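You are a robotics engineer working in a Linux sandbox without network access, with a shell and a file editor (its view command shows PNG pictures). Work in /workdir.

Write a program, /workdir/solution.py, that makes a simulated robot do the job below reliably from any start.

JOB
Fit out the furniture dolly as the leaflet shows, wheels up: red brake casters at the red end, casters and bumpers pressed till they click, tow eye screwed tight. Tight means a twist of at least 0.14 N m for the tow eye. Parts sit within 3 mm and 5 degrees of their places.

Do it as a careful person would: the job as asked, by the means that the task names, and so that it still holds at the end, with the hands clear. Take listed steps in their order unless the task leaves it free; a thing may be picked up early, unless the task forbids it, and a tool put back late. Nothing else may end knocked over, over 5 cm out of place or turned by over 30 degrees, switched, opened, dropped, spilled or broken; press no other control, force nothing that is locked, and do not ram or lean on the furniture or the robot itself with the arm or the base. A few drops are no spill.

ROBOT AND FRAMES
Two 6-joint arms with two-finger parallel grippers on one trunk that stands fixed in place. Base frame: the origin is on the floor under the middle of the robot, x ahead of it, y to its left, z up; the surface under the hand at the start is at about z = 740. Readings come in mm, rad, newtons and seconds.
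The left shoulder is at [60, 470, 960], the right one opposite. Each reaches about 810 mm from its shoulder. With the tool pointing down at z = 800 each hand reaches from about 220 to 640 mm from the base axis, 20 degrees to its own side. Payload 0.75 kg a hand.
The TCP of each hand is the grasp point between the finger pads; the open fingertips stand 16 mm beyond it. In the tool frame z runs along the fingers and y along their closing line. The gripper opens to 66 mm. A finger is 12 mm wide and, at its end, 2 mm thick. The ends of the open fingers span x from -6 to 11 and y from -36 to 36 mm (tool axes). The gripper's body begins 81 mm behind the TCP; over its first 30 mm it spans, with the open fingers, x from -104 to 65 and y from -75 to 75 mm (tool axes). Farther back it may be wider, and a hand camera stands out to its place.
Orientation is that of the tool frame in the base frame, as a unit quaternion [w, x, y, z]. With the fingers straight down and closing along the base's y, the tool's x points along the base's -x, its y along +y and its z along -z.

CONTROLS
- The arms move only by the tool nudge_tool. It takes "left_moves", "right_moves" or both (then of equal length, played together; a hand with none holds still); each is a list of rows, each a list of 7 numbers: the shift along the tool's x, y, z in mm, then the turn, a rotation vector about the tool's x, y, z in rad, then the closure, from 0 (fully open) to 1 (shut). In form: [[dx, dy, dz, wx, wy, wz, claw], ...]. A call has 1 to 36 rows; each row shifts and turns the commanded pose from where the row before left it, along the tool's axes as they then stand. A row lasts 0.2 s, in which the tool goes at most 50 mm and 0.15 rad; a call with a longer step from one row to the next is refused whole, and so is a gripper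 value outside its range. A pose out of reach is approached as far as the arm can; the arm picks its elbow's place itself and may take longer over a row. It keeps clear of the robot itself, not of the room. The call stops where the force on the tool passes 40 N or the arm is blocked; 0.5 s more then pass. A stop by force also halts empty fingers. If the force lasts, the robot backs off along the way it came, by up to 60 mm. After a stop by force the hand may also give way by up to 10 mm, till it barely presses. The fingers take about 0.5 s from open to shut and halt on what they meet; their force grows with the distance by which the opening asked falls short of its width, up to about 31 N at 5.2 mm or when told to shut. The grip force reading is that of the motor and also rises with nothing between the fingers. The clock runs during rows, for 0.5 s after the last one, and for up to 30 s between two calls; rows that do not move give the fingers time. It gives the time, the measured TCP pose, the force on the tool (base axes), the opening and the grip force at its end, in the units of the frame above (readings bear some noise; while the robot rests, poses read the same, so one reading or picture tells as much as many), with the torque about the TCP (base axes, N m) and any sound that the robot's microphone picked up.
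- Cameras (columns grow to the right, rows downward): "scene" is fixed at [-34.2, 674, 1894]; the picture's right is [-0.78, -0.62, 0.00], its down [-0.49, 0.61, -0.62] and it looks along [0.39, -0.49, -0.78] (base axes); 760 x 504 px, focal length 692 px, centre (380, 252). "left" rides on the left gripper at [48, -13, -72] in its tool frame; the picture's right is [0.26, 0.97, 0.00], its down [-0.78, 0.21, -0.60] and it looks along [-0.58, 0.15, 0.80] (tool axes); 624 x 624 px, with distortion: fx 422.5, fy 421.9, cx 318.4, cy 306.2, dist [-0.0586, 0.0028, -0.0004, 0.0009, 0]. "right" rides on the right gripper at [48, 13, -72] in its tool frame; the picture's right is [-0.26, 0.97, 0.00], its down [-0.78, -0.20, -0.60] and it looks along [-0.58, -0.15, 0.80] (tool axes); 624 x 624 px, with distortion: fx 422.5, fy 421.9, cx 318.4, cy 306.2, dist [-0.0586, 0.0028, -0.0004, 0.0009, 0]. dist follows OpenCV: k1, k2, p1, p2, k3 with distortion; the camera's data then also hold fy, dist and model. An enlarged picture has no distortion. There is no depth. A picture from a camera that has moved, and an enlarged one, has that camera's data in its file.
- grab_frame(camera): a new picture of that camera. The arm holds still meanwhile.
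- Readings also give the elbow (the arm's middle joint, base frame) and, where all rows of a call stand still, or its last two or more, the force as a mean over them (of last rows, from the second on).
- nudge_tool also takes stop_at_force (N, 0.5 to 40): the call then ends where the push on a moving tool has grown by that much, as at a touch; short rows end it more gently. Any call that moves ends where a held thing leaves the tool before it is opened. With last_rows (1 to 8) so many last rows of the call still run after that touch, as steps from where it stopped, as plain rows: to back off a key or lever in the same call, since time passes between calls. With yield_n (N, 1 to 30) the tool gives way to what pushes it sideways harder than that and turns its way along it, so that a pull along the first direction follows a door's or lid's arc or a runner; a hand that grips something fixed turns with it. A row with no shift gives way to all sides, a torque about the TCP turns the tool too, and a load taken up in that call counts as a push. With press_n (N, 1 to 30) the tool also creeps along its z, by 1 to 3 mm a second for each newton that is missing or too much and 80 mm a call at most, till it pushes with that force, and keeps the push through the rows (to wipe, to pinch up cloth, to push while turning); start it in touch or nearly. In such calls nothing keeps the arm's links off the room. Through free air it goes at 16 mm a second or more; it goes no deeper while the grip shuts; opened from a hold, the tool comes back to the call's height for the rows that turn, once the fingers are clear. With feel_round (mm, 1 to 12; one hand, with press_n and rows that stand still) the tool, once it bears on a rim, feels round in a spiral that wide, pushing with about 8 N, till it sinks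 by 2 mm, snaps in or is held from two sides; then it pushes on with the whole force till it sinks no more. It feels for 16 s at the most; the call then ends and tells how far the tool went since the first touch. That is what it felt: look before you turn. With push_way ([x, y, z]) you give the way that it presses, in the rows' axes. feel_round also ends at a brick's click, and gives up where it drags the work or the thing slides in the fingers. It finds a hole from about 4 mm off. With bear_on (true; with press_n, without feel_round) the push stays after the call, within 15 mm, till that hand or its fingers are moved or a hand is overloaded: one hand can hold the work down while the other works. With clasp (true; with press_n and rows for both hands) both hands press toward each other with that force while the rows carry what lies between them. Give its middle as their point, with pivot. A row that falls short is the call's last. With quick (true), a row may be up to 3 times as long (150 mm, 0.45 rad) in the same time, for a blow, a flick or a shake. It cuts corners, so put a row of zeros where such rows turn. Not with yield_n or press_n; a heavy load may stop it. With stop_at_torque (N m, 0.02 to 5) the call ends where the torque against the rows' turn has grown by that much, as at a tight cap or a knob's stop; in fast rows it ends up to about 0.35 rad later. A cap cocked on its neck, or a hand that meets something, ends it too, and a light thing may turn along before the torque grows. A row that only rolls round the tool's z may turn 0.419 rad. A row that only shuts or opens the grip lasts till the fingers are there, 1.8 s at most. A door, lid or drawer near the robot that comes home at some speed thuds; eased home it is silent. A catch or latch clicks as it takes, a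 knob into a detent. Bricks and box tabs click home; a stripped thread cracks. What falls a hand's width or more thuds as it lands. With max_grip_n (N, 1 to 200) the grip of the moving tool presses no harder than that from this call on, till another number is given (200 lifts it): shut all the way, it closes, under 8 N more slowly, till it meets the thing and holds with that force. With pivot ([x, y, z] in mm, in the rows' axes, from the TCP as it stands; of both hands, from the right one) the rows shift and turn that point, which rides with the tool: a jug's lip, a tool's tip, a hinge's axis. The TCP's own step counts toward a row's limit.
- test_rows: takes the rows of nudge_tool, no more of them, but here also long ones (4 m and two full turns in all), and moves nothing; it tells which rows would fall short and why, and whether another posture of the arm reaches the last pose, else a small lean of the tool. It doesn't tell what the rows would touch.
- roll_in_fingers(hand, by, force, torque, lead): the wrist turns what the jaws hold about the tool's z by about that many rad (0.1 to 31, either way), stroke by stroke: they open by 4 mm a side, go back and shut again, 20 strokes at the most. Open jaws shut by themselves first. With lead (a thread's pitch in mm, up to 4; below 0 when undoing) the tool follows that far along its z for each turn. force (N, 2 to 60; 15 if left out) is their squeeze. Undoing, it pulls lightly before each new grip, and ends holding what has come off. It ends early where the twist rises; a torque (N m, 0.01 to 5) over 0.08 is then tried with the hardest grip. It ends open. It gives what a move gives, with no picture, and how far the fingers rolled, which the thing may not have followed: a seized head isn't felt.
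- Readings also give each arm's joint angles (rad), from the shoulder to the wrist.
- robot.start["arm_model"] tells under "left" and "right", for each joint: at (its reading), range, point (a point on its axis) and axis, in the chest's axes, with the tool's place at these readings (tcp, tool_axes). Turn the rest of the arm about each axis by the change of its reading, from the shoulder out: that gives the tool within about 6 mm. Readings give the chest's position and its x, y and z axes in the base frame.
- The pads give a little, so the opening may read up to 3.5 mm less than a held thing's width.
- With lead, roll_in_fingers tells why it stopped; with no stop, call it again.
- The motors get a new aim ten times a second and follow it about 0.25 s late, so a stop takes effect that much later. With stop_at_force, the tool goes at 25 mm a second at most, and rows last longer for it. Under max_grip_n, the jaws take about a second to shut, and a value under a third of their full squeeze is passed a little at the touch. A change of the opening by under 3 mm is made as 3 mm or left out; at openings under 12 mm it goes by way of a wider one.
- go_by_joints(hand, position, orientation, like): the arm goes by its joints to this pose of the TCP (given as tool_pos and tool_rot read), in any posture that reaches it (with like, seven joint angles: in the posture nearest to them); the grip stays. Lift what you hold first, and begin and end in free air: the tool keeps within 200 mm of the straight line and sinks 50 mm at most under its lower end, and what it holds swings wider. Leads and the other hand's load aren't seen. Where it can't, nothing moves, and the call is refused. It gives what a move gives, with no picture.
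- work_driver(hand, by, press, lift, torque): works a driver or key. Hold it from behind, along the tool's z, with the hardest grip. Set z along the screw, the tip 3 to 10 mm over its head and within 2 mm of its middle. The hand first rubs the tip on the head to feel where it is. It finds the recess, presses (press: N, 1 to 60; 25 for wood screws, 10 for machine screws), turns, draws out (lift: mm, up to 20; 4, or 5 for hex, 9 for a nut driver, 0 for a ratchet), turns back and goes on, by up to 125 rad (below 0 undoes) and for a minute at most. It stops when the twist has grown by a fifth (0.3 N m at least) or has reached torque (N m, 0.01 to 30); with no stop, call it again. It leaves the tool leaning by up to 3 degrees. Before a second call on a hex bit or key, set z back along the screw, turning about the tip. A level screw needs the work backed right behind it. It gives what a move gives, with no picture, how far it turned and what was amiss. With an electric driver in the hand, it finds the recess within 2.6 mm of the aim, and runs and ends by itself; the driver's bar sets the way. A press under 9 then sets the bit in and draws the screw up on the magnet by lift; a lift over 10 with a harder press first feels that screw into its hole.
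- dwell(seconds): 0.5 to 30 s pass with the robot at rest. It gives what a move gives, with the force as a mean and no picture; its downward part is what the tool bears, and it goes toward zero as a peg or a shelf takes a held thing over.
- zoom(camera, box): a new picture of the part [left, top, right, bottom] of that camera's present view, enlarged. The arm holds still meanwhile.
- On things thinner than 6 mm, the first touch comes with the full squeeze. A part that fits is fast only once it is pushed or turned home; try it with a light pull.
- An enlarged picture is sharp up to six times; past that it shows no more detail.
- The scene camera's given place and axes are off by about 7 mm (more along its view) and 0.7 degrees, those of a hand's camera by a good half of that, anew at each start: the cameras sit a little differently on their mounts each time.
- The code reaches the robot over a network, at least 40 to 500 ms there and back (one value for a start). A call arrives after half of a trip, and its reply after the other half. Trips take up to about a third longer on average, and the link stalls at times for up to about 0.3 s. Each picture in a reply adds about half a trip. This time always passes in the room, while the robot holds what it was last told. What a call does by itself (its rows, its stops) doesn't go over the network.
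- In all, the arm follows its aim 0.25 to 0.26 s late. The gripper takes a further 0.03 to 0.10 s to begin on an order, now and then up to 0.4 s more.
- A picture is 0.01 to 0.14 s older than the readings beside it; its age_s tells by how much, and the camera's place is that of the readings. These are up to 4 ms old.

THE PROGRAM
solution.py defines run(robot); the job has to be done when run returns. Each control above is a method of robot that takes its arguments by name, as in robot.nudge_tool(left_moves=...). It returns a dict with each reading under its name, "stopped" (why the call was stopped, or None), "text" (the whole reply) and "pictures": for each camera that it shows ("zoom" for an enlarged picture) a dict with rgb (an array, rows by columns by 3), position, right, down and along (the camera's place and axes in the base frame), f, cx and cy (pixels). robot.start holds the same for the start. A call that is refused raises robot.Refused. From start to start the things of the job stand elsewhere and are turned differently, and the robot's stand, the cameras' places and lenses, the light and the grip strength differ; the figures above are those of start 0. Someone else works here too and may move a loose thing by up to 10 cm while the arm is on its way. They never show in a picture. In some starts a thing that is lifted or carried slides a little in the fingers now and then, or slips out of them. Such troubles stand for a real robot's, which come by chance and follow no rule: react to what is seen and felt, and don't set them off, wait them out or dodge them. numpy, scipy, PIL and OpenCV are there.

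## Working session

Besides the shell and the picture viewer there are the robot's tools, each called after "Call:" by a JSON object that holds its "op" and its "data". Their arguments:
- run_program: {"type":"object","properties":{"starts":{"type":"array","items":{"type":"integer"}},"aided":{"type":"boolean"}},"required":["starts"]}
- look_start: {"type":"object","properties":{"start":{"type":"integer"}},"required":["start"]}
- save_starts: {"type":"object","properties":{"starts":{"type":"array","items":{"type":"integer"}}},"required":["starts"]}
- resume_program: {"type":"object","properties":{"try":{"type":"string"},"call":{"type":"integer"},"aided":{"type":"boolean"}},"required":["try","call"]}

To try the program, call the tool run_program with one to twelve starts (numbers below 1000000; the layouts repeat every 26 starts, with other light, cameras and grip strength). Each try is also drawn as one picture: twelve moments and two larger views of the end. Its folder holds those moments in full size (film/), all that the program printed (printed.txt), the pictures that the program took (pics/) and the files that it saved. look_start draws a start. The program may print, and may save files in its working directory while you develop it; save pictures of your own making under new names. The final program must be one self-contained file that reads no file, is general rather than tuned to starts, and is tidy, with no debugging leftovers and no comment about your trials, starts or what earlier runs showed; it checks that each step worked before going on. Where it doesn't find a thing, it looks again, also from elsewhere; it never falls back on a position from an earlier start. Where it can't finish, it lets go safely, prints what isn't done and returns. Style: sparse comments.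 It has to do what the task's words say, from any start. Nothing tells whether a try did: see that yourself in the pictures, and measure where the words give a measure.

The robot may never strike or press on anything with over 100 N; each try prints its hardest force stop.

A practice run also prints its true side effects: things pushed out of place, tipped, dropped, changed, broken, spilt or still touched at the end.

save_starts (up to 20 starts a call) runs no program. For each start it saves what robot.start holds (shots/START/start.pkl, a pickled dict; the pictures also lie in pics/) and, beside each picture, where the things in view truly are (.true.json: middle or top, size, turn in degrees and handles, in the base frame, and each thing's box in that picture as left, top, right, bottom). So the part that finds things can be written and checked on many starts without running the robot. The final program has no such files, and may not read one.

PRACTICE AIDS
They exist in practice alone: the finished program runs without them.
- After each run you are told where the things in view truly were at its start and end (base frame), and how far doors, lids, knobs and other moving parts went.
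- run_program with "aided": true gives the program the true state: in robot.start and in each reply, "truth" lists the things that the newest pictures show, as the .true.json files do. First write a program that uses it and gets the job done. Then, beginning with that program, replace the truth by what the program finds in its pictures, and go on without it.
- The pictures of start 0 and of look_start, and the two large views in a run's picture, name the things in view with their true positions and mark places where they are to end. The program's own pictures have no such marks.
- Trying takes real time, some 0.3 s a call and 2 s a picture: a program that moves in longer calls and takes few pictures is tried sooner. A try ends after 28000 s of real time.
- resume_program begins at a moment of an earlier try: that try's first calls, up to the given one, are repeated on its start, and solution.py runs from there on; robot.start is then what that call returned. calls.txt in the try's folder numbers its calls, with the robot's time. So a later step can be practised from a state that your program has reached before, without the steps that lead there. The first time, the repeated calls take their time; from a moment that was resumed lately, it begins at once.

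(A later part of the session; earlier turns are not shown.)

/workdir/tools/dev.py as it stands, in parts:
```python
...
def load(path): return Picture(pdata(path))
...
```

View /workdir/runs/032_start289/film.png

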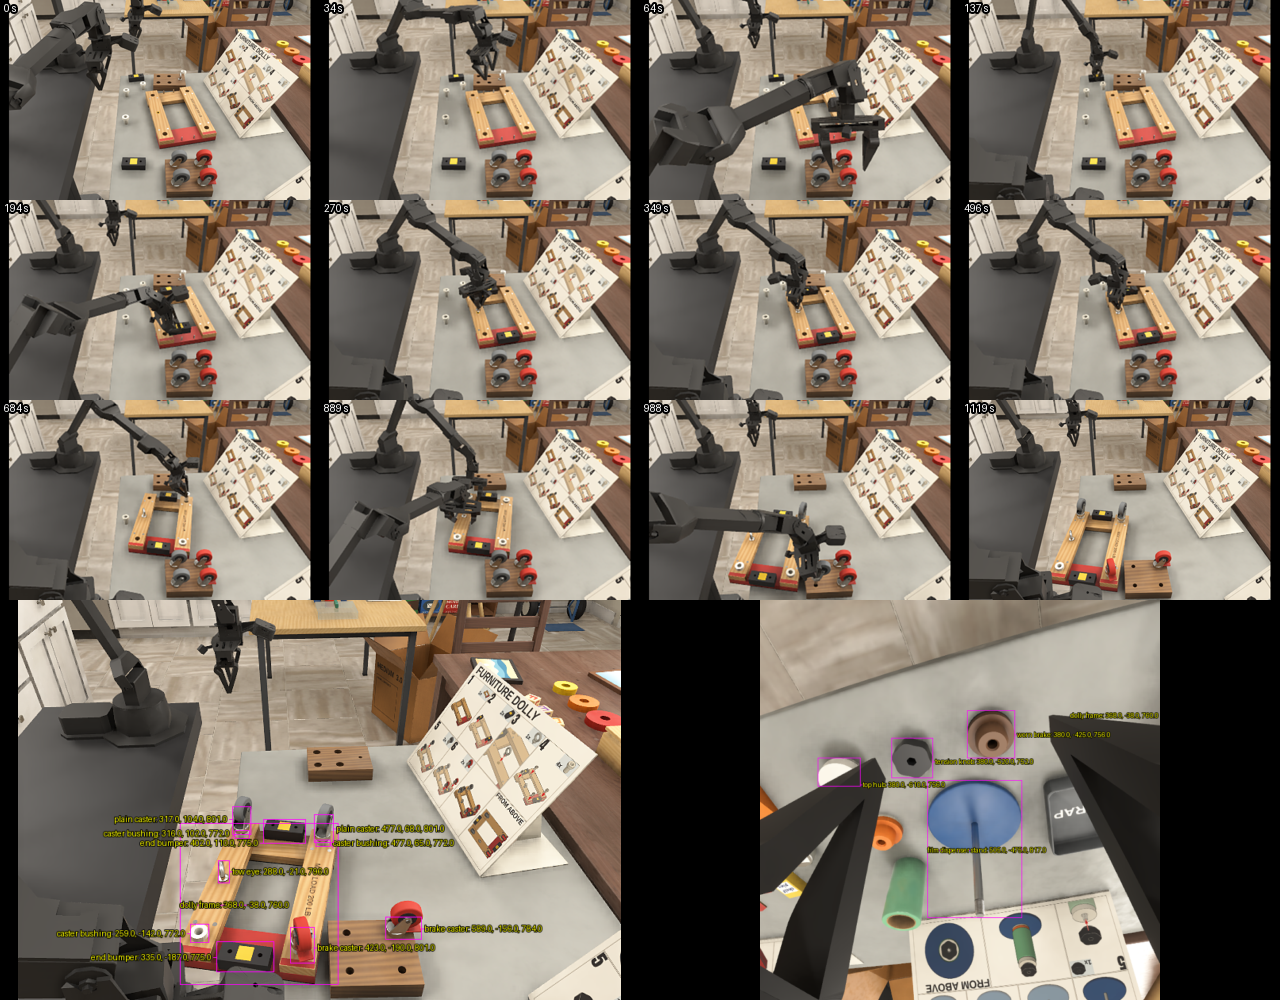

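```bash
cd /workdir; sed -n 2536,2774p solution.py
```

```text
# ---------------------------------------------------------------- the job

LEEWAY = 44.0                              # mm by which a block may end out of its place


    """A part is nowhere to be found."""


class Job(Fitter):
    def __init__(self, robot):
        super().__init__(robot)
        self.steps = leaflet_steps()

    def open_seats(self):
        return [seat for step in self.steps for seat in step if not seat.thing]

    def bring(self, thing, goals, finish, mounting=True):
        """Carry a part to one of the poses that `goals` gives and do `finish` there."""
        if thing not in map(self.carried, HANDS) and self.loads:
            self.empty_hands()
        for _ in range(9):
            if not self.loads:
                self.take(thing, goals, mounting)
            hand = next(iter(self.loads))
            arm = self.arms[hand]
            cost, step, pose, taken = Route(self.world, thing, goals(), mounting, self.loads[hand][1]).next(hand)
            if not np.isfinite(cost):
                break
            self.make_room_for(arm)
            with contextlib.suppress(Slid):
                if step == "goal":
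                    return finish(arm, pose)
                if step == "rest":
                    self.set_down(arm, pose)
                else:
                    self.hand_over(arm, pose, taken)
        raise Trouble(f"there is no way for the {thing.kind}")

    def cheapest(self, seat):
        frame = self.body.frame
        things = self.world.loose(seat.kind)
        begun = [thing for thing in things if seat.holds(thing, frame)]
        things = [thing for thing in things if thing in map(self.carried, HANDS)] or begun or things
        routes = [Route(self.world, thing, seat.goals(frame)) for thing in things]
        costs = [route.taking()[0] for route in routes]
        if min(costs) > RELAY + 1:
            costs = [route.first()[0] for route in routes]
        return min(costs) if borne(self.world, stacked([frame]), seat.point)[0] else np.inf, routes[np.argmin(costs)].thing

    def clear_away(self, things, area):
        world = self.world
        for thing in things:
            places = world.on_table(thing, avoid=area, count=30)
            places += [pose for hole in world.holes(thing.kind) if world.block_under(hole) and not area[cells_of(hole)]
                       for pose in spun(Pose(hole), 30)]
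            if not places:
                raise Trouble("there is no room on the table")
            self.bring(thing, lambda: places, self.set_down, mounting=False)

    def draw_near(self, eye):
        """Where no hand can hold the eye plumb, draw its block a little nearer by it; tells whether that was done."""
        world, shoulder = self.world, self.nearer_arm(eye.pose.p).shoulder
        block, toward = world.block_under(eye.pose.p), (shoulder - eye.pose.p) * (1, 1, 0)
        if not block or norm(toward) < 592 or norm(block.pose.p - block.home.p) > LEEWAY - 12:
            return False
        way = unit(toward) * min(norm(toward) - 560, LEEWAY - norm(block.pose.p - block.home.p))
        swept = widened(heights_of([(SHAPES[block.kind], block.pose.moved(way * share)) for share in (0.5, 1)]), 12) > TABLE
        self.clear_away([thing for thing in world.loose("bushing", "bumper") if not thing.body and not world.block_under(thing.pose.p)
                         and swept[cells_of(thing.pose @ part_points(thing.kind))].any()], swept)

        def goals():
            """The ring ends in line with the arm, so that the fingers may lean as they take its faces."""
            poses = [eye.pose.moved(way).turned(turn(EZ * angle * DEG)) for angle in range(-75, 76, 5)]
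            return [pose for pose in poses if abs(pose.R[:, 0] @ unit(way)) > math.cos(27 * DEG)]

        arm = self.grasp(eye, goals, False)
        start, poses = self.held_pose(arm), goals()
        end = poses[Relief(world.heights(eye)).cost(arm, poses, [self.loads[arm.name][1].narrowed()], 0).argmin()]
        end, grip = Pose(start.p + way, turn(EZ * (end.yaw - eye.pose.yaw)) @ start.R), self.loads[arm.name][1]
        path = [arm.solve(start.toward(end, share) @ grip.tool) for share in np.linspace(0, 1, 17)[1:]]
        self.push_along(arm, end, path, 0)
        world.settle(block, block.pose.moved((self.held_pose(arm).p - start.p) * (1, 1, 0)))
        self.let_go(arm, flat(*eye.pose.p[:2], self.held_pose(arm).yaw, eye.pose.p[2]))
        eye.failed.clear()
        return True

    def cost_after(self, shift, seat):
        """What it would take to fill a seat once the way is cleared and the frame moved."""
        body, world, slot = self.body, self.world, Body.SLOTS["frame"]
        here, things = body.state[slot].copy(), world.things
        body.state[slot] = (*shift.path[-1].p[:2], shift.path[-1].yaw)
        world.things = [thing for thing in things if thing not in shift.in_the_way]
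        costs = [cost.min() + 2 for thing in shift.in_the_way if thing.kind == seat.kind
                 for cost in Route(world, thing, seat.goals(body.frame)).direct.values()]
        costs += [self.cheapest(seat)[0]] if world.loose(seat.kind) else []
        body.state[slot], world.things = here, things
        return min(costs) + RELAY * (1 + len(shift.in_the_way))

    def shift_frame(self, seat, cost):
        """Move the frame if that makes a seat much easier to fill; tells whether it did."""
        for shift in itertools.islice(shifts_for(self.world, seat, [other for other in self.open_seats() if other is not seat]), 24):
            if shift.find_grips(self.world) <= 10 and self.cost_after(shift, seat) < min(cost, TOO_HARD):
                self.clear_away(shift.in_the_way, shift.swept())
                self.slide_frame(shift)
                return True
        return False

    def next_seat(self, step):
        """The farthest seat first, so that nothing is in the way; of the bumpers the nearer, before the frame is moved."""
        def distance(seat):
            parts = self.world.loose(seat.kind)
            arms = [self.nearer_arm(thing.middle) for thing in parts]
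            return min(norm(self.body.frame @ seat.point - arm.shoulder) for arm in arms)

        return (min if step[0].kind == "bumper" else max)((seat for seat in step if not seat.thing), key=distance)

    def fill_one(self, step):
        kind = step[0].kind
        if self.last_seen is not None:
            self.search(PARTS, [], [])
        for leeway in (70, 160):
            if not self.world.loose(kind):
                self.world.leeway = leeway
                self.search([kind], [], [])
        if not self.world.loose(kind):
            raise Gone(f"no {kind} is to be found")
        seat = self.next_seat(step)
        cost, thing = self.cheapest(seat)
        if not self.loads and (kind == "eye" and self.draw_near(thing) or cost > 7.5 and self.shift_frame(seat, cost)):
            return
        if not borne(self.world, stacked([self.body.frame]), seat.point)[0]:
            raise Trouble("the frame overhangs the table")
        fit = {"bushing": self.drop_in, "eye": self.screw_in}.get(kind, self.press_home)

        def goals():
            return seat.goals(self.body.frame)

        # A part that already stands in its seat is worked on there, but taken out every third time.
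        begun = not self.loads and seat.holds(thing, self.body.frame)
        seat.tries += begun
        if begun and kind == "eye":
            done = self.screw_on(thing, seat)
        elif begun and seat.tries % 3:
            done = fit(self.grasp(thing, goals, False), max(goals(), key=lambda goal: np.trace(goal.R.T @ thing.pose.R)), seat)
        else:
            done = self.bring(thing, goals, lambda arm, goal: fit(arm, goal, seat))
        if done:
            seat.thing, thing.fitted = thing, True
            thing.place(flat(*seat.point[:2], (self.body.frame.inv() @ thing.pose).yaw, seat.point[2]), self.body)

    def come_up(self):
        body = self.body
        for hand, (thing, grip) in list(self.loads.items()):
            arm = self.arms[hand]
            body.play({arm: arm.still(2)})
            if arm.opening < grip.width - 4.5:
                self.last_seen = self.held_pose(arm).p * (1, 1, 0) + EZ * TABLE
                self.world.things.remove(thing)
                del self.loads[hand]
            elif arm.tool.p[2] < 870:
                self.lift(arm, 35)
        free = [arm for hand, arm in self.arms.items() if hand not in self.loads]
        body.follow({arm: [arm.tool.moved(EZ * np.clip(890 - arm.tool.p[2], 0, 60))] for arm in free})
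        body.grip(OPENING, *free)

    def empty_hands(self):
        self.come_up()
        for hand in list(self.loads):
            self.lay_down(self.arms[hand])

    def lay_down(self, arm):
        thing, grip = self.loads[arm.name]
        stances = LOOKS[thing.kind].stances[thing.kind in CASTERS:] + [resting(thing.kind, -self.held_pose(arm).R[2])]
        relief = Relief(self.world.heights(thing))
        back = [thing.pose] * bool(not thing.body or self.world.in_hole(thing, thing.pose))
        for poses in itertools.chain([back], (self.world.on_table(thing, [stance], arms=[arm]) for stance in stances)):
            cost = relief.cost(arm, poses, [grip.narrowed()])[:, 0] if poses else [np.inf]
            if np.isfinite(min(cost)):
                self.make_room_for(arm)
                with contextlib.suppress(Trouble):
                    return self.set_down(arm, poses[np.argmin(cost)])
                if not self.loads or arm.opening < grip.width - 4.5:
                    break
                self.lift(arm, 35)
        raise Trouble(f"the {thing.kind} cannot be put down")

    def work(self):
        try:
            self.survey()
        except Trouble:
            self.come_up()
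            self.survey()
        for step in self.steps:
            for _ in range(6 + 4 * len(step)):
                if all(seat.thing for seat in step):
                    break
                try:
                    self.fill_one(step)
                except Trouble as trouble:
                    self.recover(trouble)
            if not all(seat.thing for seat in step):
                return

    def recover(self, trouble):
        for _ in range(3):
            try:
                if isinstance(trouble, Lost):
                    self.come_up()
                    self.find_anew()
                    trouble = None
                return self.empty_hands()
            except Lost as lost:
                trouble = lost
            except Trouble:
                continue

    def withdraw(self):
        """End with empty hands, clear of the work. A part for which no place is found is lowered where it is."""
        with contextlib.suppress(Trouble):
            self.empty_hands()
        for arm in [self.arms[hand] for hand in self.loads]:
            held = self.held_pose(arm)
            with contextlib.suppress(Trouble):
                self.feel_down(arm, Pose((*held.p[:2], TABLE), held.R), 0, gently=True)
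            self.let_go(arm, self.held_pose(arm))
        self.send(WAIT)


def run(robot):
    job = Job(robot)
    try:
        job.work()
    except (Trouble, Gone) as trouble:
        print("Stopped:", trouble)
    with contextlib.suppress(Trouble):
        job.withdraw()
    left = [seat.name for seat in job.open_seats()]
    print("Not done: " + "; ".join(left) if left else "The dolly is fitted out.")
```

View /workdir/runs/032_start285/film.png

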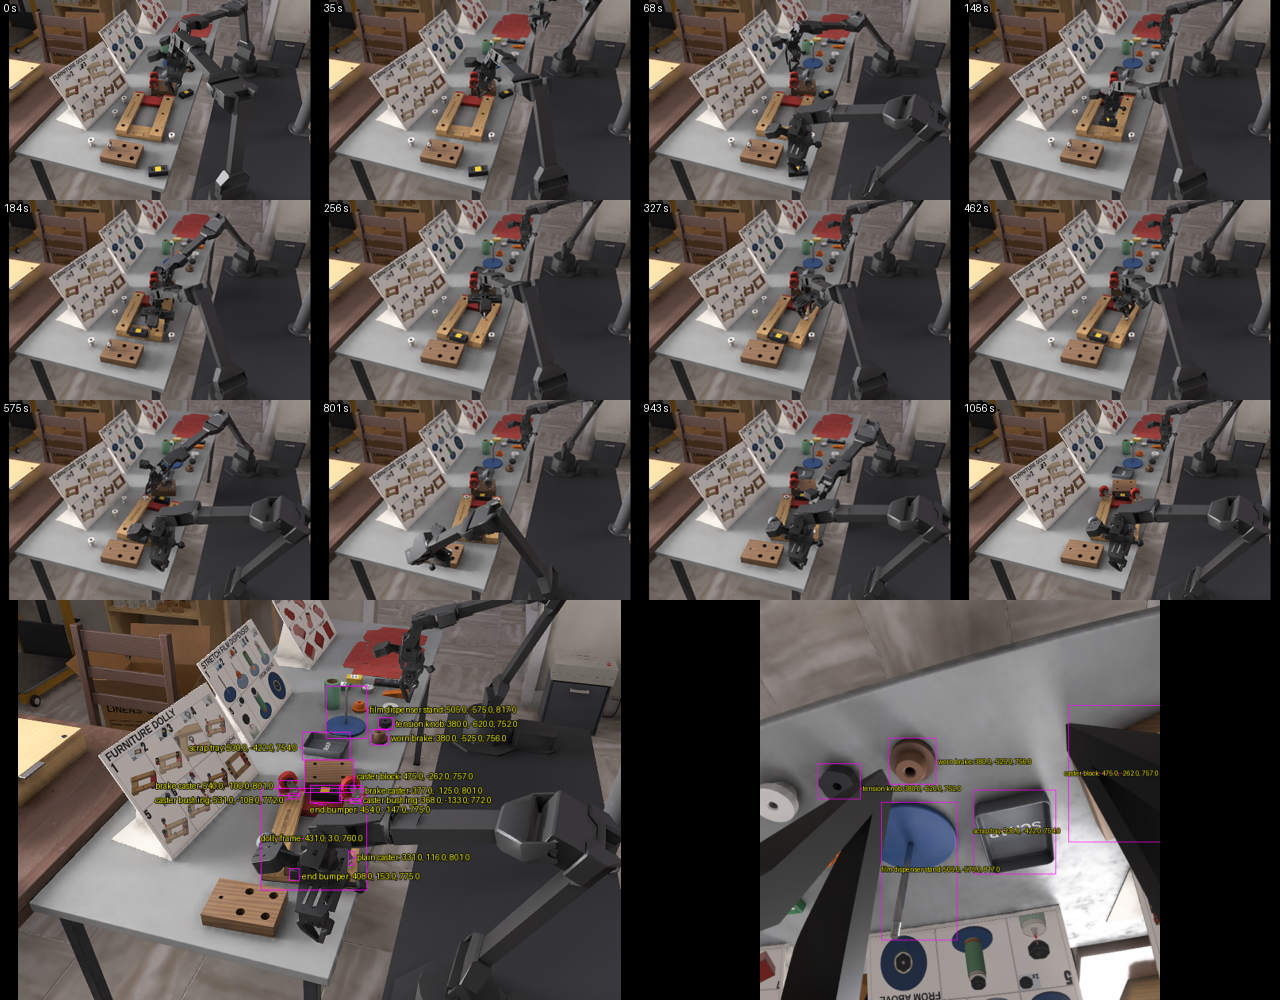

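```bash
cd /workdir; cmp solution.py runs/032_start285/solution.py && echo unchanged
```

```text
unchanged
```

```bash
cd /workdir; timeout 40 python3 - <<'E'
import glob,json,numpy as np
from PIL import Image,ImageDraw
out=[]
for j in sorted(glob.glob('runs/032_start285/pics/*.json'),reverse=True):
    if 'true' in j: continue
    c=json.load(open(j))
    try:
        d=np.array([493,141,805.])-np.array(c['position'])
        z=d@np.array(c['along']); f=c.get('f',c.get('fx'))
        u=c['cx']+f*(d@np.array(c['right']))/z; v=c['cy']+f*(d@np.array(c['down']))/z
    except Exception as e:
        print(j,e,list(c)); break
    im=Image.open(j[:-5]+'.png').convert('RGB')
    if z>50 and 10<u<im.width-10 and 10<v<im.height-10:
        g=ImageDraw.Draw(im); g.ellipse([u-6,v-6,u+6,v+6],outline='lime',width=2); g.text((5,5),j.split('/')[-1],fill='lime')
        out.append(im.resize((420,420)))
    if len(out)==6: break
s=Image.new('RGB',(1260,840))
for i,im in enumerate(out): s.paste(im,(i%3*420,i//3*420))
s.save('/tmp/c285.png'); print(len(out))
E
```

```text
6
```

View /tmp/c285.png

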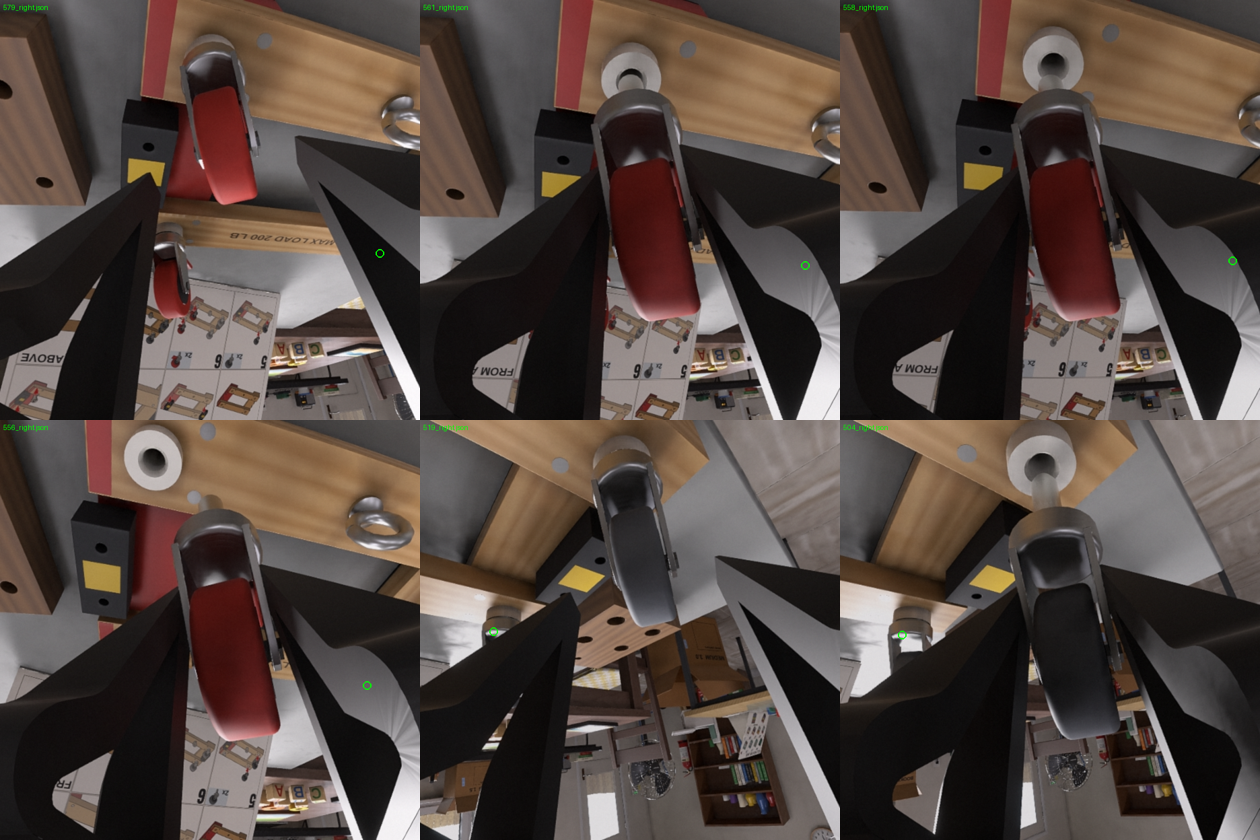

